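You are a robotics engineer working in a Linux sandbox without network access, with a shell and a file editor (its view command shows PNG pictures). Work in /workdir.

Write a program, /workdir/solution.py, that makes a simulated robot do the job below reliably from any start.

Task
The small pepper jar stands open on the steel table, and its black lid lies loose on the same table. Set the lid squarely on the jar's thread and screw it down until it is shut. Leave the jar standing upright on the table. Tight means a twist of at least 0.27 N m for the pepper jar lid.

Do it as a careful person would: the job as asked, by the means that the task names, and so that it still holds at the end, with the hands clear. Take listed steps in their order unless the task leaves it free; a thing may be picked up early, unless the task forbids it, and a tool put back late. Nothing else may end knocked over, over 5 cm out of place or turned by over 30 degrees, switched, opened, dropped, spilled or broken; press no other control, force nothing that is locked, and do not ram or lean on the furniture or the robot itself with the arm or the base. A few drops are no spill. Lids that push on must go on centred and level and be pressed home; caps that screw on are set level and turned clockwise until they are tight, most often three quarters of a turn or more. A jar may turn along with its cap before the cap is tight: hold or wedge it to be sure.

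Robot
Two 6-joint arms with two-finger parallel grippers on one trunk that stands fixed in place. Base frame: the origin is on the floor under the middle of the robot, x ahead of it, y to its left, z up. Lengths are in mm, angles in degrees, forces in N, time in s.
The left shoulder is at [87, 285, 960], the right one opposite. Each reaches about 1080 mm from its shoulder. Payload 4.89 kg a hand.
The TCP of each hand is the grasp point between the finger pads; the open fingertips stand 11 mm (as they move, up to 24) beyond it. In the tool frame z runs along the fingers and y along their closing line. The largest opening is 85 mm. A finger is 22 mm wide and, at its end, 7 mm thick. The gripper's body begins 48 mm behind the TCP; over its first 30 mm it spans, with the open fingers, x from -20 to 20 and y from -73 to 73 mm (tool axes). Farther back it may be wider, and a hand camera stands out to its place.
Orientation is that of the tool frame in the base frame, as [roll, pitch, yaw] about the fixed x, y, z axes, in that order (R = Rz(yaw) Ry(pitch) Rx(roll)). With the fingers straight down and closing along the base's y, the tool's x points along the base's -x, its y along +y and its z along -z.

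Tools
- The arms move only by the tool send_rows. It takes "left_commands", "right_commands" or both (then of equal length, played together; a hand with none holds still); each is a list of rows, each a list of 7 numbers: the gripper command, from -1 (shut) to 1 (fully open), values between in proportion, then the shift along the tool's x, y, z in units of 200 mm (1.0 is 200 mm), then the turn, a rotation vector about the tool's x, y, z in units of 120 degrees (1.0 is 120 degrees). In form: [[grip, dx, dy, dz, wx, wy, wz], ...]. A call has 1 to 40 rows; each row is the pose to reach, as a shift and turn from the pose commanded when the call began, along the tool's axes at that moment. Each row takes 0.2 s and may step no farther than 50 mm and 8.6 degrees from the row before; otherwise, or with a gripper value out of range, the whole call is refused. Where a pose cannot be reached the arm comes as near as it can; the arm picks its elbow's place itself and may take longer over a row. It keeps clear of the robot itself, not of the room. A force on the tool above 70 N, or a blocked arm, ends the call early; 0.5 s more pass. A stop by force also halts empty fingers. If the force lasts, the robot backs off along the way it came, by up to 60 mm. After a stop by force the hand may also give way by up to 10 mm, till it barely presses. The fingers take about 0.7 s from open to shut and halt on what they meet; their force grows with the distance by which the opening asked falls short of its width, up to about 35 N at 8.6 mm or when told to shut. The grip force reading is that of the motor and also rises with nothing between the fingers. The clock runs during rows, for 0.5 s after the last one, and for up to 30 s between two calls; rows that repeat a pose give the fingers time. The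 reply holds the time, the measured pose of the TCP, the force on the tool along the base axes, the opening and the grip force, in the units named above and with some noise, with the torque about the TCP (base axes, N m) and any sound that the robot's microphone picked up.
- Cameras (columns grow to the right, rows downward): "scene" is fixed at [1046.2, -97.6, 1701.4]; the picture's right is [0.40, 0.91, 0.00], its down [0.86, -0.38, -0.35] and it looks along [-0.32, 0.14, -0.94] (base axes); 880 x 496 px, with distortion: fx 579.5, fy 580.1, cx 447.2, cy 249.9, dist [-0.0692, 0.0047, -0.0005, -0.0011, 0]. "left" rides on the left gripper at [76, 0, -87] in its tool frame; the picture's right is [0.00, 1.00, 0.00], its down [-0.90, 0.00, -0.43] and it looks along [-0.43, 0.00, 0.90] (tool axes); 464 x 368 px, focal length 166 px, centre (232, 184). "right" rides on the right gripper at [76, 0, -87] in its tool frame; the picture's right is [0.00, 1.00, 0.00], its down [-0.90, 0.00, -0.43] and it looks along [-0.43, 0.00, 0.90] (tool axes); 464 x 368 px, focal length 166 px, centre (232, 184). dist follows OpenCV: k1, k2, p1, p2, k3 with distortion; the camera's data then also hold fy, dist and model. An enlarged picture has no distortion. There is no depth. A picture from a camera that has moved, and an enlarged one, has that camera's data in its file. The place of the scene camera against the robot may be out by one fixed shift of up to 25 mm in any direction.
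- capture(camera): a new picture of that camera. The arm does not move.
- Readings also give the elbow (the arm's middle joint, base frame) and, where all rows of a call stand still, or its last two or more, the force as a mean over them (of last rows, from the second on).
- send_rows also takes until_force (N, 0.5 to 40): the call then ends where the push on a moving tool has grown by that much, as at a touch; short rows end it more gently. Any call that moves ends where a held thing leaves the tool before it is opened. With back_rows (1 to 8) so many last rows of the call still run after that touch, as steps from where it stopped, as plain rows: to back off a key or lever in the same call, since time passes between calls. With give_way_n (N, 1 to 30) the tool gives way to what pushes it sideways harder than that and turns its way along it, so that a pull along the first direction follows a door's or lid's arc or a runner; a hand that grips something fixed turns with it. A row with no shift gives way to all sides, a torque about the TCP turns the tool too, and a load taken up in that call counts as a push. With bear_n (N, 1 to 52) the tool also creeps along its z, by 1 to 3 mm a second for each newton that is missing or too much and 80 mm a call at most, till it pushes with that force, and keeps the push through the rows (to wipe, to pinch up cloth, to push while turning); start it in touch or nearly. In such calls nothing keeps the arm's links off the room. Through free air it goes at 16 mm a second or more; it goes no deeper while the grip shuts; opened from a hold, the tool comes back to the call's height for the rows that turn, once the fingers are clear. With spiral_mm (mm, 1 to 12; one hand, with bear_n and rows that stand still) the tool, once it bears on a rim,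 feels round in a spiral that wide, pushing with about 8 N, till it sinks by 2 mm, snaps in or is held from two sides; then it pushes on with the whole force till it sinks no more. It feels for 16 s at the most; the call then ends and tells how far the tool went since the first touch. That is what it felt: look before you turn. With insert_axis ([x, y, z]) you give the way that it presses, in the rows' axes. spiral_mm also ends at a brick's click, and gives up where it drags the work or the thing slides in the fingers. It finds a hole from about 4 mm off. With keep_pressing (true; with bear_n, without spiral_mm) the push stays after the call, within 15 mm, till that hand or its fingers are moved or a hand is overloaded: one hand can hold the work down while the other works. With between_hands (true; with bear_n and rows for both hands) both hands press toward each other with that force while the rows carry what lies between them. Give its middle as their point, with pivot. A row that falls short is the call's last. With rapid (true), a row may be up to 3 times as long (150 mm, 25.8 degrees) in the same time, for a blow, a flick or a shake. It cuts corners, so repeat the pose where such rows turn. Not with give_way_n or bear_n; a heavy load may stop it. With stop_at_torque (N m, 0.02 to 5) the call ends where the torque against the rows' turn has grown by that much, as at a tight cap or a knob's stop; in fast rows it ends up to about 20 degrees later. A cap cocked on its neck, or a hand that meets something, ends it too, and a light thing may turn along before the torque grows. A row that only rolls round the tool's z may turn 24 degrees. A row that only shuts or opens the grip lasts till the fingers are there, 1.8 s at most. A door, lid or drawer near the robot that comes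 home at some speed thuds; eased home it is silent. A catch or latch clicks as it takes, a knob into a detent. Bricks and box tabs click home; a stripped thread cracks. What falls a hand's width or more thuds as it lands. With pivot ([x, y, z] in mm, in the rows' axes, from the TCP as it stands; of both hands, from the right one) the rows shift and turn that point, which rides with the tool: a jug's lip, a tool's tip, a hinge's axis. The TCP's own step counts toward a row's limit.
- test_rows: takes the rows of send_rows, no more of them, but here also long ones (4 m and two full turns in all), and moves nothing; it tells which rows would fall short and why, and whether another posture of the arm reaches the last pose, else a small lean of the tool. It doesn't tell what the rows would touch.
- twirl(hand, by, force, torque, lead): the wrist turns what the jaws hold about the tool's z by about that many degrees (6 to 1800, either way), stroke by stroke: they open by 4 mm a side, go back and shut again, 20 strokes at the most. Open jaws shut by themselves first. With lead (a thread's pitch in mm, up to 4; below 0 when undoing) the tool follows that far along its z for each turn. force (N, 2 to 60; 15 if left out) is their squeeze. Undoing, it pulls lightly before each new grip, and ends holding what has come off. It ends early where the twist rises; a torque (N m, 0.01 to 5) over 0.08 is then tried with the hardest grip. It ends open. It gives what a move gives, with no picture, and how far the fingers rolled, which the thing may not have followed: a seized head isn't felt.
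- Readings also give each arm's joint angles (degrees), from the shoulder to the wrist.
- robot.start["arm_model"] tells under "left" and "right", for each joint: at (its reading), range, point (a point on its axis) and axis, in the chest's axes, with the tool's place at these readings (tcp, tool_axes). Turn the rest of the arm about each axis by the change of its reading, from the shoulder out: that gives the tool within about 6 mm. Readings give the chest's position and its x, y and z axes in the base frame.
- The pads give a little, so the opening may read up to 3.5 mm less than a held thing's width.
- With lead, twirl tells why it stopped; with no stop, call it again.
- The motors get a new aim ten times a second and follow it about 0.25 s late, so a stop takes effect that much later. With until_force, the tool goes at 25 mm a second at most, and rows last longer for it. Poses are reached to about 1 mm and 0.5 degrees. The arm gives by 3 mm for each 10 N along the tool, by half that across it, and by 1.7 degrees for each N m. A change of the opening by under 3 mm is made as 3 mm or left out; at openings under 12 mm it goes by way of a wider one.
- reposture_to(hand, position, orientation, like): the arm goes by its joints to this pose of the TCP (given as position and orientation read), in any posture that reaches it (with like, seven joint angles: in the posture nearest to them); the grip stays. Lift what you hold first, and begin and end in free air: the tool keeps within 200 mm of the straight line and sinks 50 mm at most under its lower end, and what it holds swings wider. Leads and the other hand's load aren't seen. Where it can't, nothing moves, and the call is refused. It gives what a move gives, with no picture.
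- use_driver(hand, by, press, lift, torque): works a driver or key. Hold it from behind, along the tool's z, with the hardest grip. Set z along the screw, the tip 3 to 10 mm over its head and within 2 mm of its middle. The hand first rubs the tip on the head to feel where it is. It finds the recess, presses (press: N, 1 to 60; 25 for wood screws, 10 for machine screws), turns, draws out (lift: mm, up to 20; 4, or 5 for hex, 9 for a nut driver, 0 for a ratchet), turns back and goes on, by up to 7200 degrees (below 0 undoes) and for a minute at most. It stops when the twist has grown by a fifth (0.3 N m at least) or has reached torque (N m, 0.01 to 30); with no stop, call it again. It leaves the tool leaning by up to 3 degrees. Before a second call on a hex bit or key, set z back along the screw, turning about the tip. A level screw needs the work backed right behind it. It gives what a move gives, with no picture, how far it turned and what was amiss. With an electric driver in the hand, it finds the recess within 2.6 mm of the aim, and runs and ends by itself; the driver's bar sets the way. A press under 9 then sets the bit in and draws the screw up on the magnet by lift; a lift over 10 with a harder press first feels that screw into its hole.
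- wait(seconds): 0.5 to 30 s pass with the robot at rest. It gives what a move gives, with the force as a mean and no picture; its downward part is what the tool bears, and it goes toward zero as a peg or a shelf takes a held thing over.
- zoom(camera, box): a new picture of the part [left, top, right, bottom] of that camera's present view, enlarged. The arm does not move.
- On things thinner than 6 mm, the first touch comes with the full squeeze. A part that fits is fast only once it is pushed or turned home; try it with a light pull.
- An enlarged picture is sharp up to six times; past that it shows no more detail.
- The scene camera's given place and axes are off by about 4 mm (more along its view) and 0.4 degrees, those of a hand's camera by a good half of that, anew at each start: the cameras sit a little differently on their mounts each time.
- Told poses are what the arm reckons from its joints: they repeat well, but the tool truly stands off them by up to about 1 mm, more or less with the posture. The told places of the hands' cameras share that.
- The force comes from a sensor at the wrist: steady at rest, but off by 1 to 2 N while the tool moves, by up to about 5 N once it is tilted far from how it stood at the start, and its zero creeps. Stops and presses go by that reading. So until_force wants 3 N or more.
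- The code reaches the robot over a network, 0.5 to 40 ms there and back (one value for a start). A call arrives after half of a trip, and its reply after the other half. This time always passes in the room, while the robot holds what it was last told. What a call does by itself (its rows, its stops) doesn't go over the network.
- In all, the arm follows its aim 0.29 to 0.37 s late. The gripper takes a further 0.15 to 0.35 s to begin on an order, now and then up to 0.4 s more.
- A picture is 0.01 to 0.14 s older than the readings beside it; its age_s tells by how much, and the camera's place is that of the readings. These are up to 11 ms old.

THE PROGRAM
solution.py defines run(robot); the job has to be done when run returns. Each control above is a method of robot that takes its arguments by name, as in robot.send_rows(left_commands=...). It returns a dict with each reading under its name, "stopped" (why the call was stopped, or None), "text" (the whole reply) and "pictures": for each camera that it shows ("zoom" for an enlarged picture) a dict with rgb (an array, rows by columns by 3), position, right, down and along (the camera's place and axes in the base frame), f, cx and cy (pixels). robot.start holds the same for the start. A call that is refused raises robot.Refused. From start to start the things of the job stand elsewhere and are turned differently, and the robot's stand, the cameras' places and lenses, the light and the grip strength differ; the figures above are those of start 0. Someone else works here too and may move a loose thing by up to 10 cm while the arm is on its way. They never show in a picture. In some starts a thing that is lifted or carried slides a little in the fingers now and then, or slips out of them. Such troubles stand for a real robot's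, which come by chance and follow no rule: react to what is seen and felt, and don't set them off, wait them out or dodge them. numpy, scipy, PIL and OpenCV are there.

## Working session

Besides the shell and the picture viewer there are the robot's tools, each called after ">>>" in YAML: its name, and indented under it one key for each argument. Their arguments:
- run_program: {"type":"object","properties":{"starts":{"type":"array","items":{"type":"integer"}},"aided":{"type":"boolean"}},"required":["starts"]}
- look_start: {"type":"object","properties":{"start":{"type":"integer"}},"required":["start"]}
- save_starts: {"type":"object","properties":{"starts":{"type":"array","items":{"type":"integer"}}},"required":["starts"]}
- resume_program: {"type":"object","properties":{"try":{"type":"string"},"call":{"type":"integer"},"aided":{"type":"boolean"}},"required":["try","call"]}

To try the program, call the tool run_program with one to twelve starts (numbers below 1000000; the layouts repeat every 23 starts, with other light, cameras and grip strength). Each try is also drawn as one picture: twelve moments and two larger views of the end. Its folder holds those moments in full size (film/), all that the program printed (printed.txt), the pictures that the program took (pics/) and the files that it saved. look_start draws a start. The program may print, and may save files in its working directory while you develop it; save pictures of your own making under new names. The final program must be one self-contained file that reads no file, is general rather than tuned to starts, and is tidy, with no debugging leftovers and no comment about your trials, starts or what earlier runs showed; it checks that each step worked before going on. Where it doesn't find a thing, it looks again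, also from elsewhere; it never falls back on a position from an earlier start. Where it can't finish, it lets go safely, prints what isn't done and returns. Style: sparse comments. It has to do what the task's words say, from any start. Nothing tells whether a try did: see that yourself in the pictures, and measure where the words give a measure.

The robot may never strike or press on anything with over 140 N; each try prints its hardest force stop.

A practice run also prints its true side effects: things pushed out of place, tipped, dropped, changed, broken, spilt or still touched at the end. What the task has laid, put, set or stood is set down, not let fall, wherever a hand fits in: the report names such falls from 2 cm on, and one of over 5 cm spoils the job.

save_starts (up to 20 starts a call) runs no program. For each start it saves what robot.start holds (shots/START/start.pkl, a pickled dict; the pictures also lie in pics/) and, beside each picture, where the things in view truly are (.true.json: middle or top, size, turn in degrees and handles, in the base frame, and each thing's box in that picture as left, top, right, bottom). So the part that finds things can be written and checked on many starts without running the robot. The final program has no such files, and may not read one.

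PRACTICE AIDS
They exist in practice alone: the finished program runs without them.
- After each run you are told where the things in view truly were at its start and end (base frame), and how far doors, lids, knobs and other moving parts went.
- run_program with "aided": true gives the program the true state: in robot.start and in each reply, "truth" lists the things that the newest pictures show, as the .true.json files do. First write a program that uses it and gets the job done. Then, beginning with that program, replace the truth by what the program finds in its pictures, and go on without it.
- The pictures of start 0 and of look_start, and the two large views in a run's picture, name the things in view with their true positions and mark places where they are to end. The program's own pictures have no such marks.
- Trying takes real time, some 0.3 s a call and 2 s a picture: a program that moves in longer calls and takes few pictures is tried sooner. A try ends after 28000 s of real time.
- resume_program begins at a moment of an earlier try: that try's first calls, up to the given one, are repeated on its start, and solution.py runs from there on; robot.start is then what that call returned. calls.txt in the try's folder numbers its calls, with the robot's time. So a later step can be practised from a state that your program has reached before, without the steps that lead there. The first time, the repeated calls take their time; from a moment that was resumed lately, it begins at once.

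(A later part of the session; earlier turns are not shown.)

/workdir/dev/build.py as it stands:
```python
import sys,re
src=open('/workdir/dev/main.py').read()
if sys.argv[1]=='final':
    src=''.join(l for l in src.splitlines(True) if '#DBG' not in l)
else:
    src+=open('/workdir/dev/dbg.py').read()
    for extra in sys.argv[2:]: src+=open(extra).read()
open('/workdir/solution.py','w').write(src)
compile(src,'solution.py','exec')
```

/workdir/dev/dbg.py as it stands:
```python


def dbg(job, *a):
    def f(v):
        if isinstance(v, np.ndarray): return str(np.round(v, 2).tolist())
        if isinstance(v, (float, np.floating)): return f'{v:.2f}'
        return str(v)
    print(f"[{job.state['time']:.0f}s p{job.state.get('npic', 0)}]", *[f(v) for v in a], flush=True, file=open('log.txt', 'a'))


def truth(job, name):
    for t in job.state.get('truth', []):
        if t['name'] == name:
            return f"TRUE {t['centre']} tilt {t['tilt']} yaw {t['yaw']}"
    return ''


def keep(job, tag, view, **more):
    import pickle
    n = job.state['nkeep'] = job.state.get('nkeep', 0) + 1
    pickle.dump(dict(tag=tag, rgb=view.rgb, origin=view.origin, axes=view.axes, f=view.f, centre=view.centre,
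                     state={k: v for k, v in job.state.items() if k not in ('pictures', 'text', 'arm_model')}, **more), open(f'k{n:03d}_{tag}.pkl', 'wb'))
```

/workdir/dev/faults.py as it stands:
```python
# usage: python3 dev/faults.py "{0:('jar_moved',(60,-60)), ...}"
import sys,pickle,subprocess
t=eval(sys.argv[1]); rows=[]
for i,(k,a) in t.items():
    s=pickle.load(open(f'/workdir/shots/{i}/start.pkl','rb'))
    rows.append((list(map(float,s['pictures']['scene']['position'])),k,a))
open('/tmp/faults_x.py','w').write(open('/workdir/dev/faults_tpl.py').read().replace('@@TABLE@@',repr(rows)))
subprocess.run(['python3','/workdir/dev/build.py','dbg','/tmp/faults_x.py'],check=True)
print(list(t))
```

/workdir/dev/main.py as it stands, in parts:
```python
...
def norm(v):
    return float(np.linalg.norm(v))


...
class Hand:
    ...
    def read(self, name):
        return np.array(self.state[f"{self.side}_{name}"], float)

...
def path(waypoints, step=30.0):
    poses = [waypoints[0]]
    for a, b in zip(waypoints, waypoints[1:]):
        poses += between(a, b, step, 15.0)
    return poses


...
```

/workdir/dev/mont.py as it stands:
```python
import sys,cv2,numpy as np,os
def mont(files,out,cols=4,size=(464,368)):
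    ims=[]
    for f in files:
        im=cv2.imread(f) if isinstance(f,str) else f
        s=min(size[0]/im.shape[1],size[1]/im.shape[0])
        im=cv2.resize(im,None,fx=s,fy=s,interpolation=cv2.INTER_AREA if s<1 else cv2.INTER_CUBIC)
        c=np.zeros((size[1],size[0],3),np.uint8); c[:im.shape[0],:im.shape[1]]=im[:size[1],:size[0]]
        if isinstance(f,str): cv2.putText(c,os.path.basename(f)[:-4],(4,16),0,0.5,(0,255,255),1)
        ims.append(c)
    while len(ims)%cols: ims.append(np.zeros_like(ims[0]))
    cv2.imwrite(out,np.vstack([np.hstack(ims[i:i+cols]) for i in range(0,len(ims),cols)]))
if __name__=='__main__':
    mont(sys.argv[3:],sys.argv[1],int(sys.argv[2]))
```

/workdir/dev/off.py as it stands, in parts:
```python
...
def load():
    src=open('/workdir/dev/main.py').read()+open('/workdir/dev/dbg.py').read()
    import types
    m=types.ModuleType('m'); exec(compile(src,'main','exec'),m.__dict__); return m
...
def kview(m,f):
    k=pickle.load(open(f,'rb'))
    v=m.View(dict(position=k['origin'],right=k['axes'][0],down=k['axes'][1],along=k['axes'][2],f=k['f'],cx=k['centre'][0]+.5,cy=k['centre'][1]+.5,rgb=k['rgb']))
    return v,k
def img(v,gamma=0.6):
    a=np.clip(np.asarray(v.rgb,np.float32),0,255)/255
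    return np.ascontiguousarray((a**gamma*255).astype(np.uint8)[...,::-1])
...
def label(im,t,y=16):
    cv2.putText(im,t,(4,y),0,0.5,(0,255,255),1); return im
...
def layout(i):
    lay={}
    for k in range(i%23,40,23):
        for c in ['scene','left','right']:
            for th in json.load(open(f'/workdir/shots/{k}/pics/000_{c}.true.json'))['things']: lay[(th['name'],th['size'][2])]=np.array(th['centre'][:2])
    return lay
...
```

>>> run_program:
  starts: [41,42,43,44,45,46,47,48,49,50,51,52]

```text
start 41: the program ran to its end; ended at 149 s after 85 calls; force stops 0; side effects: none; picture: runs/018_start41/film.png
truly, at the start (base frame, mm): pepper jar middle [920.0, 358.0, 777.0], turned 167.0 degrees; rice wine bottle middle [782.0, 452.0, 870.0], turned 0.0 degrees; rice wine bottle middle [796.0, 624.0, 890.0], turned 0.0 degrees; pepper jar lid middle [900.0, -120.0, 728.0], turned 0.0 degrees
truly, at the end (base frame, mm): pepper jar middle [730.0, 162.0, 777.0], turned 116.0 degrees; pepper jar lid middle [730.0, 162.0, 829.0], turned 90.0 degrees; rice wine bottle middle [782.0, 452.0, 870.0], turned 0.0 degrees

start 42: the program ran to its end; ended at 171 s after 100 calls; force stops 0; side effects: none; picture: runs/018_start42/film.png
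truly, at the start (base frame, mm): pepper jar middle [995.0, 22.0, 777.0], turned 103.0 degrees; rice wine bottle middle [785.0, 346.0, 870.0], turned 0.0 degrees; rice wine bottle middle [799.0, 518.0, 890.0], turned 0.0 degrees
truly, at the end (base frame, mm): pepper jar middle [848.0, -22.0, 777.0], turned 92.0 degrees; pepper jar lid middle [848.0, -22.0, 829.0], turned 88.0 degrees; rice wine bottle middle [785.0, 346.0, 870.0], turned 0.0 degrees

start 43: the program ran to its end; ended at 168 s after 101 calls; force stops 0; side effects: none; picture: runs/018_start43/film.png
truly, at the start (base frame, mm): pepper jar middle [830.0, 118.0, 777.0], turned -29.0 degrees; rice wine bottle middle [795.0, 396.0, 870.0], turned 0.0 degrees; rice wine bottle middle [809.0, 568.0, 890.0], turned 0.0 degrees
truly, at the end (base frame, mm): pepper jar middle [784.0, 80.0, 777.0], turned -20.0 degrees; pepper jar lid middle [784.0, 80.0, 829.0], turned 95.0 degrees; rice wine bottle middle [795.0, 396.0, 870.0], turned 0.0 degrees

start 44: the program ran to its end; ended at 184 s after 102 calls; force stops 0; side effects: none; picture: runs/018_start44/film.png
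truly, at the start (base frame, mm): pepper jar middle [991.0, 140.0, 777.0], turned -90.0 degrees; rice wine bottle middle [946.0, 446.0, 870.0], turned 0.0 degrees; rice wine bottle middle [959.0, 618.0, 890.0], turned 0.0 degrees
truly, at the end (base frame, mm): pepper jar middle [797.0, 75.0, 777.0], turned -80.0 degrees; pepper jar lid middle [797.0, 75.0, 829.0], turned 98.0 degrees; rice wine bottle middle [946.0, 446.0, 870.0], turned 0.0 degrees

start 45: the program ran to its end; ended at 163 s after 99 calls; force stops 0; side effects: none; picture: runs/018_start45/film.png
truly, at the start (base frame, mm): pepper jar middle [905.0, -103.0, 777.0], turned -21.0 degrees
truly, at the end (base frame, mm): pepper jar middle [850.0, -18.0, 777.0], turned 4.0 degrees; pepper jar lid middle [850.0, -18.0, 829.0], turned 95.0 degrees; rice wine bottle middle [985.0, 346.0, 870.0], turned 0.0 degrees

start 46: the program ran to its end; ended at 167 s after 99 calls; force stops 0; side effects: none; picture: runs/018_start46/film.png
truly, at the start (base frame, mm): pepper jar middle [1030.0, 169.0, 777.0], turned 125.0 degrees
truly, at the end (base frame, mm): pepper jar middle [810.0, 37.0, 777.0], turned 99.0 degrees; pepper jar lid middle [810.0, 37.0, 829.0], turned 99.0 degrees; rice wine bottle middle [1020.0, 346.0, 870.0], turned 0.0 degrees

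start 47: the program ran to its end; ended at 172 s after 103 calls; force stops 0; side effects: none; picture: runs/018_start47/film.png
truly, at the start (base frame, mm): pepper jar middle [1020.0, -10.0, 777.0], turned 94.0 degrees; rice wine bottle middle [832.0, 514.0, 870.0], turned 0.0 degrees; rice wine bottle middle [846.0, 686.0, 890.0], turned 0.0 degrees
truly, at the end (base frame, mm): pepper jar middle [809.0, 41.0, 777.0], turned 112.0 degrees; pepper jar lid middle [809.0, 41.0, 829.0], turned 96.0 degrees

start 48: the program ran to its end; ended at 268 s after 163 calls; force stops 0; side effects: none; picture: runs/018_start48/film.png
truly, at the start (base frame, mm): pepper jar middle [773.0, 258.0, 777.0], turned 56.0 degrees; rice wine bottle middle [832.0, 520.0, 870.0], turned 0.0 degrees; rice wine bottle middle [846.0, 692.0, 890.0], turned 0.0 degrees
truly, at the end (base frame, mm): pepper jar middle [746.0, 126.0, 777.0], turned 94.0 degrees; pepper jar lid middle [746.0, 126.0, 829.0], turned 87.0 degrees; rice wine bottle middle [832.0, 520.0, 870.0], turned 0.0 degrees

start 49: the program ran to its end; ended at 167 s after 97 calls; force stops 0; side effects: none; picture: runs/018_start49/film.png
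truly, at the start (base frame, mm): pepper jar middle [776.0, 133.0, 777.0], turned -113.0 degrees; rice wine bottle middle [847.0, 396.0, 870.0], turned 0.0 degrees; rice wine bottle middle [861.0, 568.0, 890.0], turned 0.0 degrees
truly, at the end (base frame, mm): pepper jar middle [785.0, 81.0, 777.0], turned -95.0 degrees; pepper jar lid middle [785.0, 81.0, 829.0], turned 96.0 degrees; rice wine bottle middle [847.0, 396.0, 870.0], turned 0.0 degrees

start 50: the program ran to its end; ended at 167 s after 99 calls; force stops 0; side effects: none; picture: runs/018_start50/film.png
truly, at the start (base frame, mm): pepper jar middle [887.0, 137.0, 777.0], turned -126.0 degrees; rice wine bottle middle [832.0, 417.0, 870.0], turned 0.0 degrees; pepper jar lid middle [950.0, -120.0, 728.0], turned 0.0 degrees
truly, at the end (base frame, mm): pepper jar middle [792.0, 77.0, 777.0], turned -131.0 degrees; pepper jar lid middle [792.0, 77.0, 829.0], turned 86.0 degrees; rice wine bottle middle [832.0, 417.0, 870.0], turned 0.0 degrees

start 51: the program ran to its end; ended at 167 s after 98 calls; force stops 0; side effects: none; picture: runs/018_start51/film.png
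truly, at the start (base frame, mm): pepper jar middle [819.0, -90.0, 777.0], turned 60.0 degrees
truly, at the end (base frame, mm): pepper jar middle [730.0, -20.0, 777.0], turned 82.0 degrees; pepper jar lid middle [730.0, -20.0, 829.0], turned 95.0 degrees

start 52: the program ran to its end; ended at 163 s after 96 calls; force stops 0; side effects: none; picture: runs/018_start52/film.png
truly, at the start (base frame, mm): pepper jar middle [715.0, 88.0, 777.0], turned 128.0 degrees; rice wine bottle middle [820.0, 396.0, 870.0], turned 0.0 degrees; rice wine bottle middle [834.0, 568.0, 890.0], turned 0.0 degrees
truly, at the end (base frame, mm): pepper jar middle [711.0, 91.0, 777.0], turned 149.0 degrees; pepper jar lid middle [711.0, 91.0, 829.0], turned 96.0 degrees; rice wine bottle middle [820.0, 396.0, 870.0], turned 0.0 degrees
```

```bash
cd /workdir; cat > dev/odd.py <<'E'
# prints only what is unusual in a batch
import sys,re; sys.path.insert(0,'/workdir/dev')
from off import *
for d in sorted(glob.glob('/workdir/runs/'+sys.argv[1]+'*'),key=lambda d:int(d.split('start')[1])):
    st=int(d.split('start')[1]); lay=layout(st); t=open(d+'/log.txt').read(); o=[]
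    A=lambda p:[np.array(eval(x)) for x in re.findall(p+r' (\[.*?\])',t)]
    j,l=A('survey jar'),A('survey lid')
    if np.linalg.norm(j[0][:2]-lay[('pepper jar',113.0)])>18: o.append(f'JAR@{j[0]}')
    if np.abs((l[0][:2]-[0,30]+25)%50-25).max()>15: o.append(f'LID@{l[0]}')
    if len(j)>1: o.append(f'surveys {len(j)}')
    if t.count('] plan ')>1: o.append(f"plans {t.count('] plan ')}")
    if t.count('] pinch')>2: o.append(f"pinches {t.count('] pinch')}")
    for f in A('in hand'):
        if abs(f[2]-23.5)>2 or abs(f[0])>2: o.append(f'slid {f}')
    for f in A('down'):
        if abs(f[2]-776)>2: o.append(f'down {f[2]}')
    if t.count('] touch')>1: o.append(f"touch {[a[2] for a in A('touch')]}")
    tw=float(re.findall(r'screw \S+ (\S+)',t)[-1]) if 'screw' in t else 0
    if tw<.43: o.append(f'twist {tw}')
    o+=[x[:110] for x in t.splitlines() if re.search('SLIP|STOP|search|SPIRAL',x)]
    if o: print(st,*o)
E
python3 dev/odd.py 018
```

```text
41 slid [-0.68 -0.15 31.34]
44 touch [np.float64(112.42), np.float64(112.52)] [142s p21] SPIRAL [-0.16, 1.3, 104.12] None 
48 surveys 2 plans 2 pinches 3 [110s p20] STOP right stopped in row 6 (right hand): the held thing left the tool; the commanded pose is now t [110s p20] SLIPPED right stopped in row 6 (right hand): the held thing left the tool; the commanded pose is no
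50 slid [ 0.22  0.22 30.77]
```

```bash
cd /workdir; sed -n '/] pinch/,$p' runs/018_start48/log.txt | grep -v "screw\|neck" | cut -c1-330; grep -n "" runs/018_start48/calls.txt | sed -n 62,70p | cut -c1-250; grep "in hand\|above\|touch\|SPIRAL\|axis\|neck" runs/018_start44/log.txt | cut -c1-200
```

```text
[87s p18] pinch 18.92 10 [946.7, -120.8, 744.6] 43.7 19.8 
[93s p18] put lid [908.6, -160.9, 744.6] 43.7 
[100s p19] see lid [909.38, -160.6, 720.9] 0.86 0.85 
[103s p20] see lid [910.75, -160.07, 719.55] 0.82 0.84 
[108s p20] pinch 17.04 0 [911.3, -160.5, 743.3] 43.7 19.5 
[110s p20] STOP right stopped in row 6 (right hand): the held thing left the tool; the commanded pose is now the measured one [910.6, -159.7, 758.9]
[110s p20] SLIPPED right stopped in row 6 (right hand): the held thing left the tool; the commanded pose is now the measured one [910.6, -159.7, 758.9] 32.8  
[115s p21] mouth 0.30 ring [3.45, 0.54, -2.72] 1.00
[140s p29] survey jar [750.0, 125.0, 720.0] 0.52 
[140s p29] survey lid [915.0, -160.0, 720.0] 0.80 next 0.50 
[140s p29] plan left [([750.0, 125.0], -23), ([750.0, 125.0], -13), ([750.0, 125.0], -3)]
[155s p30] see jar [752.53, 118.74, 715.57] 0.98 1.00 
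[158s p31] see jar [751.48, 119.36, 716.72] 0.98 1.00 
[160s p32] see jar [750.37, 119.87, 716.68] 0.97 1.00 
[162s p33] see jar [749.72, 120.75, 717.18] 0.97 1.00 
[166s p33] grip jar 51.2 19.9 [1.6, -2.4, 4.9] 
[170s p33] carried [744.5, 125.0, 782.5] 51.2 
[172s p33] down [745.3, 124.9, 776.6] 
[174s p34] see jar [750.17, 125.21, 716.85] 0.98 1.00 
[181s p34] grip jar 51.2 20.3 [0.1, -2.8, 3.0] 
[194s p36] axis [746.08, 125.95, 720.0] bias [3.91, -0.23, 2.26]
[194s p37] mouth 0.35 ring [3.8, 0.47, -2.94] 1.00
[199s p38] see lid [912.03, -162.54, 719.56] 0.87 0.88 
[202s p39] see lid [912.45, -161.94, 720.01] 0.83 0.85 
[208s p39] pinch 16.92 0 [912.8, -162.1, 743.8] 43.1 20.1 
[215s p39] route right 2 16.39 [746.08, 125.95, 870.5]
[220s p40] in hand [0.18, 0.35, 23.87] [-0.01, 0.0, -1.0] 0.75 0.95 world [745.91, 126.32, 846.83] 
[221s p40] above [-0.16, 0.33, 117.93]  
[224s p40] touch [0.04, 0.13, 104.33] 
[228s p41] mouth -0.88 ring [4.13, 0.43, -2.85] 1.00
[228s p41] on jar lid [0.56, -0.33, 104.04] 0.47 0.73 0.82 
[261s p42] mouth -0.84 ring [4.0, 0.59, -3.05] 1.00
[261s p42] on jar lid [-0.34, -0.2, 101.49] 0.51 0.76 0.86 
[268s p43] see jar [752.32, 125.86, 716.99] 0.99 1.00 
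62:62 100.1 s send_rows
63:63 100.1 s zoom
64:64 102.6 s send_rows
65:65 102.6 s zoom
66:66 104.5 s send_rows
67:67 106.7 s send_rows
68:68 108.5 s send_rows
69:69 110.5 s send_rows
70:70 112.6 s send_rows
[66s p14] neck [796.95, 75.89, 718.83] 0.77 0.85 
[70s p15] neck [800.24, 74.58, 719.17] 0.68 0.80 
[70s p15] axis [798.54, 75.09, 720.0] bias [1.19, -1.31, -1.0]
[116s p21] in hand [-0.04, -0.36, 24.18] [0.01, 0.0, -1.0] 0.78 0.96 world [798.2, 74.84, 846.22] 
[122s p21] above [0.04, 0.3, 117.62]  
[124s p21] touch [0.04, 0.3, 112.42] 
[125s p21] touch [0.14, 0.3, 112.52] 
[142s p21] SPIRAL [-0.16, 1.3, 104.12] None 
```

```bash
cd /workdir; python3 dev/faults.py "{1:('askew',(1.8,0)), 3:('askew',(0,2.2)), 5:('askew',(-2,-2)), 10:('askew',(-3,1)), 13:('lid_slip',(0,0,127)), 16:('lid_slip',(3,-4,127)), 18:('lid_slip',(15,-45,127)), 19:('lid_slip',(-10,-60,127)), 21:('jar_slip',0), 22:('letgo',-80), 0:('lid_slip',(30,-110,70)), 23:('lid_lost',0)}"
```

```text
[1, 3, 5, 10, 13, 16, 18, 19, 21, 22, 0, 23]
```

>>> run_program:
  starts: [1,3,5,10,13,16,18,19,21,22,0,23]
  aided: true

```text
start 1: the program ran to its end; ended at 163 s after 98 calls; force stops 0; side effects: none; picture: runs/019_start1/film.png
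truly, at the start (base frame, mm): pepper jar middle [1020.0, -10.0, 777.0], turned 94.0 degrees; pepper jar lid middle [950.0, -70.0, 728.0], turned 0.0 degrees
truly, at the end (base frame, mm): pepper jar middle [815.0, 41.0, 777.0], turned 112.0 degrees; pepper jar lid middle [815.0, 41.0, 829.0], turned 95.0 degrees
FAULT askew (1.8, 0)

start 3: the program ran to its end; ended at 170 s after 98 calls; force stops 0; side effects: none; picture: runs/019_start3/film.png
truly, at the start (base frame, mm): pepper jar middle [776.0, 133.0, 777.0], turned -113.0 degrees; rice wine bottle middle [847.0, 396.0, 870.0], turned 0.0 degrees; rice wine bottle middle [861.0, 568.0, 890.0], turned 0.0 degrees
truly, at the end (base frame, mm): pepper jar middle [793.0, 79.0, 777.0], turned -99.0 degrees; pepper jar lid middle [793.0, 79.0, 829.0], turned 95.0 degrees; rice wine bottle middle [847.0, 396.0, 870.0], turned 0.0 degrees
FAULT askew (0, 2.2)

start 5: the program ran to its end; ended at 552 s after 343 calls; force stops 0; side effects: none; picture: runs/019_start5/film.png
truly, at the start (base frame, mm): pepper jar middle [819.0, -90.0, 777.0], turned 60.0 degrees; rice wine bottle middle [875.0, 396.0, 870.0], turned 0.0 degrees; pepper jar lid middle [900.0, -70.0, 728.0], turned 0.0 degrees
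truly, at the end (base frame, mm): pepper jar middle [702.0, -21.0, 777.0], turned 2.0 degrees; pepper jar lid middle [702.0, -21.0, 829.0], turned 58.0 degrees; rice wine bottle middle [875.0, 396.0, 870.0], turned 0.0 degrees
FAULT askew (-2, -2)
Not done: the lid is not screwed on tight.

start 10: the program ran to its end; ended at 461 s after 295 calls; force stops 0; side effects: none; picture: runs/019_start10/film.png
truly, at the start (base frame, mm): pepper jar middle [989.0, 66.0, 777.0], turned 130.0 degrees; rice wine bottle middle [930.0, 346.0, 870.0], turned 0.0 degrees
truly, at the end (base frame, mm): pepper jar middle [787.0, 41.0, 777.0], turned 26.0 degrees; pepper jar lid middle [787.0, 41.0, 829.0], turned 28.0 degrees; rice wine bottle middle [930.0, 346.0, 870.0], turned 0.0 degrees
FAULT askew (-3, 1)
Not done: the lid is not screwed on tight.

start 13: the program ran to its end; ended at 176 s after 102 calls; force stops 0; side effects: none; picture: runs/019_start13/film.png
truly, at the start (base frame, mm): pepper jar middle [795.0, 407.0, 777.0], turned 166.0 degrees; rice wine bottle middle [832.0, 533.0, 870.0], turned 0.0 degrees; rice wine bottle middle [846.0, 706.0, 890.0], turned 0.0 degrees
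truly, at the end (base frame, mm): pepper jar middle [749.0, 120.0, 777.0], turned 113.0 degrees; pepper jar lid middle [749.0, 120.0, 829.0], turned 100.0 degrees; rice wine bottle middle [832.0, 533.0, 870.0], turned 0.0 degrees
FAULT lid_slip (0, 0, 127)

start 16: the program ran to its end; ended at 301 s after 174 calls; force stops 0; side effects: none; picture: runs/019_start16/film.png
truly, at the start (base frame, mm): pepper jar middle [831.0, 327.0, 777.0], turned -98.0 degrees; rice wine bottle middle [782.0, 485.0, 870.0], turned 0.0 degrees; pepper jar lid middle [900.0, -70.0, 728.0], turned 0.0 degrees; rice wine bottle middle [796.0, 657.0, 890.0], turned 0.0 degrees
truly, at the end (base frame, mm): pepper jar middle [688.0, 198.0, 777.0], turned -125.0 degrees; pepper jar lid middle [688.0, 198.0, 829.0], turned 112.0 degrees; rice wine bottle middle [782.0, 485.0, 870.0], turned 0.0 degrees
FAULT lid_slip (3, -4, 127)

start 18: the program ran to its end; ended at 904 s after 428 calls; force stops 0; side effects: none; picture: runs/019_start18/film.png
truly, at the start (base frame, mm): pepper jar middle [920.0, 358.0, 777.0], turned 167.0 degrees; rice wine bottle middle [782.0, 452.0, 870.0], turned 0.0 degrees; rice wine bottle middle [796.0, 624.0, 890.0], turned 0.0 degrees; pepper jar lid middle [900.0, -120.0, 728.0], turned 0.0 degrees
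truly, at the end (base frame, mm): pepper jar middle [730.0, 162.0, 777.0], turned -180.0 degrees; pepper jar lid middle [807.0, 20.0, 728.0], turned 51.0 degrees; rice wine bottle middle [782.0, 452.0, 870.0], turned 0.0 degrees
FAULT lid_slip (15, -45, 127)
Not done: the lid could not be picked up.

start 19: the program ran to its end; ended at 149 s after 94 calls; force stops 0; side effects: none; picture: runs/019_start19/film.png
truly, at the start (base frame, mm): pepper jar middle [995.0, 22.0, 777.0], turned 103.0 degrees; rice wine bottle middle [785.0, 346.0, 870.0], turned 0.0 degrees; rice wine bottle middle [799.0, 518.0, 890.0], turned 0.0 degrees
truly, at the end (base frame, mm): pepper jar middle [855.0, -23.0, 777.0], turned 98.0 degrees; rice wine bottle middle [785.0, 346.0, 870.0], turned 0.0 degrees
FAULT lid_slip (-10, -60, 127)
Not done: the jar cannot be reached safely.

start 21: the program ran to its end; ended at 167 s after 99 calls; force stops 0; side effects: none; picture: runs/019_start21/film.png
truly, at the start (base frame, mm): pepper jar middle [991.0, 140.0, 777.0], turned -90.0 degrees; rice wine bottle middle [946.0, 446.0, 870.0], turned 0.0 degrees
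truly, at the end (base frame, mm): pepper jar middle [800.0, 79.0, 777.0], turned -79.0 degrees; pepper jar lid middle [800.0, 79.0, 829.0], turned 96.0 degrees; rice wine bottle middle [946.0, 446.0, 870.0], turned 0.0 degrees
FAULT jar_slip 0

start 22: the program ran to its end; ended at 136 s after 78 calls; force stops 0; side effects: none; picture: runs/019_start22/film.png
truly, at the start (base frame, mm): pepper jar middle [905.0, -103.0, 777.0], turned -21.0 degrees
truly, at the end (base frame, mm): pepper jar middle [846.0, -20.0, 777.0], turned 2.0 degrees; pepper jar lid middle [847.0, -100.0, 728.0], turned -1.0 degrees; rice wine bottle middle [985.0, 346.0, 870.0], turned 0.0 degrees
FAULT letgo -80
Not done: injected.

start 0: the program ran to its end; ended at 141 s after 88 calls; force stops 0; side effects: none; picture: runs/019_start0/film.png
truly, at the start (base frame, mm): pepper jar middle [1030.0, 169.0, 777.0], turned 125.0 degrees; rice wine bottle middle [1020.0, 346.0, 870.0], turned 0.0 degrees; rice wine bottle middle [1034.0, 518.0, 890.0], turned 0.0 degrees
truly, at the end (base frame, mm): pepper jar middle [810.0, 40.0, 777.0], turned 103.0 degrees
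FAULT lid_slip (30, -110, 70)
Not done: the jar cannot be reached safely.

start 23: the program ran to its end; ended at 251 s after 150 calls; force stops 0; side effects: none; picture: runs/019_start23/film.png
truly, at the start (base frame, mm): pepper jar middle [1030.0, 169.0, 777.0], turned 125.0 degrees; rice wine bottle middle [1020.0, 346.0, 870.0], turned 0.0 degrees; rice wine bottle middle [1034.0, 518.0, 890.0], turned 0.0 degrees; pepper jar lid middle [1000.0, -120.0, 728.0], turned 0.0 degrees
truly, at the end (base frame, mm): pepper jar middle [805.0, 41.0, 777.0], turned 124.0 degrees; pepper jar lid middle [805.0, 41.0, 829.0], turned 90.0 degrees; rice wine bottle middle [1020.0, 346.0, 870.0], turned 0.0 degrees
FAULT lid_lost 0
```

```bash
cd /workdir; for s in 5 10; do echo "== $s"; sed -n '/FAULT/,$p' runs/019_start$s/log.txt | cut -c1-215 | sed 's/TRUE/T/g' | head -16; done; for s in 16 18 19 0; do echo "== $s"; sed -n '/FAULT/,$p' runs/019_start$s/log.txt | grep -v "screw\|neck\|see jar\|grip jar\|carried\|down\|axis" | sed 's/TRUE/T/g' | cut -c1-170 | head -12; done
```

```text
== 5
[118s p21] FAULT askew [0.06, -0.31, 112.45] T [733.0, -26.0, 841.0] tilt 0 yaw 0.0
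[122s p22] mouth -0.68 ring [-3.89, -2.16, 0.89] 1.00
[122s p22] on jar lid [-1.19, 0.39, 97.39] 1.80 0.41 0.51 T [732.0, -26.0, 835.0] tilt 23 yaw -4.0
[136s p22] screw 19.80 0.03 [-0.2, -3.3, 3.6] 841.50 -0.43 51.7 None T [732.0, -24.0, 835.0] tilt 22 yaw -25.0 T [735.0, -23.0, 777.0] tilt 0 yaw 79.0
[138s p22] screw 39.90 0.00 [0.2, -1.9, 2.2] 841.40 -0.41 51.7 None T [732.0, -23.0, 834.0] tilt 22 yaw -45.0 T [735.0, -24.0, 777.0] tilt 0 yaw 79.0
[141s p22] screw 59.90 0.00 [0.7, -1.5, 2.6] 841.50 -0.44 51.7 None T [732.0, -22.0, 834.0] tilt 22 yaw -65.0 T [735.0, -24.0, 777.0] tilt 0 yaw 79.0
[143s p22] screw 79.90 0.02 [-1.5, -0.4, 3.1] 841.50 -0.43 51.7 None T [733.0, -22.0, 834.0] tilt 22 yaw -85.0 T [735.0, -24.0, 777.0] tilt 0 yaw 79.0
[146s p22] screw 99.70 0.01 [-1.2, -0.2, 3.5] 841.20 -0.43 51.7 None T [734.0, -21.0, 834.0] tilt 21 yaw -105.0 T [735.0, -24.0, 777.0] tilt 0 yaw 79.0
[148s p22] screw 119.80 0.03 [-0.5, 0.8, 5.0] 841.10 -0.44 51.7 None T [735.0, -21.0, 834.0] tilt 22 yaw -125.0 T [735.0, -24.0, 777.0] tilt 0 yaw 79.0
[151s p22] screw 139.70 0.02 [-1.5, 0.8, 4.8] 841.10 -0.42 51.7 None T [736.0, -21.0, 834.0] tilt 21 yaw -145.0 T [735.0, -24.0, 777.0] tilt 0 yaw 79.0
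[153s p22] screw 159.70 0.03 [0.8, 2.0, 4.6] 841.30 -0.45 51.7 None T [737.0, -22.0, 834.0] tilt 21 yaw -165.0 T [735.0, -24.0, 777.0] tilt 0 yaw 79.0
[156s p22] screw 179.70 0.01 [1.3, 1.8, 4.1] 841.30 -0.43 51.7 None T [737.0, -23.0, 834.0] tilt 21 yaw 175.0 T [735.0, -24.0, 777.0] tilt 0 yaw 79.0
[158s p22] screw 200.00 0.03 [2.4, 1.3, 3.9] 841.40 -0.45 51.7 None T [737.0, -23.0, 834.0] tilt 21 yaw 155.0 T [735.0, -24.0, 777.0] tilt 0 yaw 79.0
[161s p22] screw 219.90 0.04 [2.1, 1.1, 5.7] 841.20 -0.45 51.7 None T [737.0, -25.0, 834.0] tilt 21 yaw 135.0 T [734.0, -24.0, 777.0] tilt 0 yaw 79.0
[164s p22] screw 239.80 0.02 [1.9, 1.3, 6.5] 841.00 -0.47 51.7 None T [737.0, -25.0, 834.0] tilt 21 yaw 115.0 T [734.0, -24.0, 777.0] tilt 0 yaw 79.0
[167s p22] screw 259.90 0.02 [3.5, -0.1, 5.8] 841.10 -0.41 51.7 None T [736.0, -26.0, 834.0] tilt 21 yaw 95.0 T [734.0, -24.0, 777.0] tilt 0 yaw 79.0
== 10
[95s p19] FAULT askew [-0.17, 0.2, 112.82] T [804.0, 44.0, 841.0] tilt 0 yaw 0.0
[99s p20] mouth -0.59 ring [4.19, 0.07, -0.47] 1.00
[99s p20] on jar lid [-3.12, 0.78, 99.62] 4.53 0.42 0.57 T [803.0, 45.0, 835.0] tilt 26 yaw 3.0
[112s p21] mouth -0.62 ring [4.11, -0.29, 0.42] 1.00
[112s p21] on jar lid [-1.33, 0.02, 97.65] 2.44 0.35 0.55 T [803.0, 44.0, 836.0] tilt 25 yaw 2.0
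[131s p21] screw 200.10 0.02 [1.1, -0.2, 3.2] 841.50 0.70 51.3 None T [805.0, 43.0, 835.0] tilt 14 yaw -17.0 T [807.0, 42.0, 777.0] tilt 1 yaw 120.0
[134s p21] screw 220.10 0.03 [1.6, -0.1, 2.9] 841.70 0.69 51.3 None T [805.0, 44.0, 835.0] tilt 14 yaw -37.0 T [807.0, 41.0, 777.0] tilt 1 yaw 120.0
[136s p21] screw 239.90 0.02 [0.4, -2.7, 3.3] 841.80 0.65 51.3 None T [806.0, 45.0, 835.0] tilt 14 yaw -57.0 T [807.0, 42.0, 777.0] tilt 1 yaw 120.0
[138s p21] screw 259.90 0.05 [0.4, -2.7, 5.1] 841.80 0.66 51.3 None T [807.0, 44.0, 835.0] tilt 14 yaw -77.0 T [807.0, 42.0, 777.0] tilt 1 yaw 120.0
[141s p21] screw 280.00 0.05 [-0.1, -2.7, 5.4] 841.90 0.61 51.3 None T [808.0, 44.0, 836.0] tilt 14 yaw -97.0 T [808.0, 42.0, 777.0] tilt 1 yaw 120.0
[143s p21] screw 300.10 0.03 [-1.9, -3.3, 5.7] 841.80 0.56 51.3 None T [809.0, 45.0, 836.0] tilt 14 yaw -117.0 T [808.0, 42.0, 777.0] tilt 1 yaw 120.0
[146s p21] screw 320.10 0.02 [-2.9, -3.3, 6.0] 841.80 0.58 51.3 None T [810.0, 44.0, 835.0] tilt 14 yaw -137.0 T [808.0, 43.0, 777.0] tilt 1 yaw 120.0
[148s p21] screw 340.10 0.05 [-3.1, -3.6, 5.7] 841.60 0.56 51.3 None T [810.0, 43.0, 835.0] tilt 13 yaw -157.0 T [809.0, 43.0, 777.0] tilt 1 yaw 120.0
[151s p21] screw 360.20 0.06 [-2.2, -3.0, 5.9] 841.60 0.62 51.3 None T [810.0, 42.0, 835.0] tilt 13 yaw -177.0 T [808.0, 42.0, 777.0] tilt 1 yaw 120.0
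[153s p21] screw 379.90 0.04 [-2.8, -1.5, 5.5] 841.50 0.58 51.3 None T [810.0, 42.0, 835.0] tilt 13 yaw 164.0 T [809.0, 42.0, 777.0] tilt 0 yaw 120.0
[156s p21] screw 400.10 0.04 [-2.5, -1.0, 5.9] 841.40 0.52 51.3 None T [809.0, 41.0, 835.0] tilt 13 yaw 143.0 T [808.0, 42.0, 777.0] tilt 0 yaw 120.0
== 16
[118s p20] FAULT drop [691.8, 194.2, 870.2]
[121s p20] SLIPPED right None [691.5, 193.9, 895.5] 0.0 T [912.0, 76.0, 728.0] tilt 0 yaw 17.0 T [689.0, 198.0, 777.0] tilt 0 yaw -142.0
[126s p21] mouth 0.34 ring [2.7, -3.06, -0.68] 1.00
[132s p21] route left 0 14.69 [520.0, 190.0, 1170.0]
[151s p29] survey jar [690.0, 200.0, 720.0] 0.67 T [689.0, 198.0, 777.0] tilt 0 yaw -142.0
[151s p29] survey lid [915.0, 80.0, 720.0] 0.89 next 0.49 
[151s p29] plan left [([690.0, 200.0], -19), ([690.0, 200.0], -9), ([690.0, 200.0], 1)]
[202s p37] mouth 0.36 ring [3.16, -3.35, -0.31] 1.00
[208s p38] see lid [912.14, 76.01, 719.83] 0.89 0.80 T [912.0, 76.0, 728.0] tilt 0 yaw 17.0
[210s p39] see lid [912.54, 76.21, 719.05] 0.93 0.95 T [912.0, 76.0, 728.0] tilt 0 yaw 17.0
[216s p39] pinch 30.33 24 [907.9, 73.1, 745.8] 43.5 43.1 T [913.0, 75.0, 728.0] tilt 0 yaw 17.0
[223s p39] put lid [825.3, 18.0, 746.0] 43.5 T [830.0, 20.0, 728.0] tilt 0 yaw 16.0
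== 18
[96s p18] FAULT drop [746.0, 116.8, 870.5]
[99s p18] SLIPPED right None [745.8, 117.0, 895.6] 0.0 T [793.0, -50.0, 728.0] tilt 180 yaw 61.0 T [731.0, 162.0, 777.0] tilt 0 yaw 116.0
[103s p19] mouth 0.28 ring [0.58, 2.3, 0.92] 1.00
[127s p27] survey jar [730.0, 160.0, 720.0] 0.74 T [731.0, 162.0, 777.0] tilt 0 yaw 116.0
[127s p27] survey lid [790.0, -50.0, 720.0] 0.98 next 0.49 
[127s p27] plan left [([730.0, 160.0], -21), ([730.0, 160.0], -11), ([730.0, 160.0], -1)]
[176s p35] mouth 0.29 ring [0.51, 2.49, 1.21] 1.00
[182s p36] see lid [792.07, -50.41, 720.0] 0.88 0.94 T [793.0, -50.0, 728.0] tilt 180 yaw 61.0
[184s p37] see lid [791.52, -50.46, 720.26] 0.85 0.78 T [793.0, -50.0, 728.0] tilt 180 yaw 61.0
[190s p37] pinch 26.88 0 [791.5, -50.4, 744.0] 43.5 36.9 T [793.0, -50.0, 728.0] tilt 180 yaw 61.0
[196s p37] route right 2 16.47 [732.27, 161.11, 870.5]
[202s p38] in hand [-0.99, -0.0, 24.3] [-0.01, -0.0, -1.0] 0.87 0.93 world [733.58, 162.55, 846.6] T [734.0, 163.0, 855.0] tilt 180 yaw 61.0
== 19
[117s p20] FAULT drop [845.0, -82.4, 869.9]
[120s p20] SLIPPED right None [844.4, -81.8, 895.0] 0.0 T [845.0, -82.0, 728.0] tilt 0 yaw -11.0 T [855.0, -23.0, 777.0] tilt 0 yaw 98.0
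[124s p21] mouth 0.23 ring [3.42, -3.22, -0.58] 1.00
[149s p29] survey jar [855.0, -20.0, 720.0] 0.67 T [855.0, -23.0, 777.0] tilt 0 yaw 98.0
[149s p29] survey lid [845.0, -80.0, 720.0] 0.91 next 0.47 
== 0
[109s p20] FAULT drop [840.5, -68.4, 813.1]
[113s p20] SLIPPED right None [840.2, -68.3, 838.4] 0.0 T [837.0, -58.0, 728.0] tilt 0 yaw -1.0 T [810.0, 40.0, 777.0] tilt 0 yaw 103.0
[117s p21] mouth 0.25 ring [0.71, -0.45, 2.09] 1.00
[141s p29] survey jar [805.0, 40.0, 720.0] 0.68 T [810.0, 40.0, 777.0] tilt 0 yaw 103.0
[141s p29] survey lid [830.0, -55.0, 720.0] 0.90 next 0.60 
```

```bash
cd /workdir; cat > /tmp/v.py <<'E'
import sys; sys.path.insert(0,'/workdir/dev')
from off import *
m=load()
fs=sorted(glob.glob('/workdir/runs/019_start18/*_lid.pkl'))[:4]+sorted(glob.glob('/workdir/runs/019_start5/*onjar.pkl'))[:1]+sorted(glob.glob('/workdir/runs/019_start10/*onjar.pkl'))[:1]
ims=[label(img(kview(m,f)[0]),f[-22:]) for f in fs]
cv2.imwrite('/tmp/o.png',cv2.resize(np.vstack([np.hstack(ims[:3]),np.hstack(ims[3:])]),None,fx=.7,fy=.7,interpolation=cv2.INTER_AREA))
E
python3 /tmp/v.py
```

```text
(no output)
```

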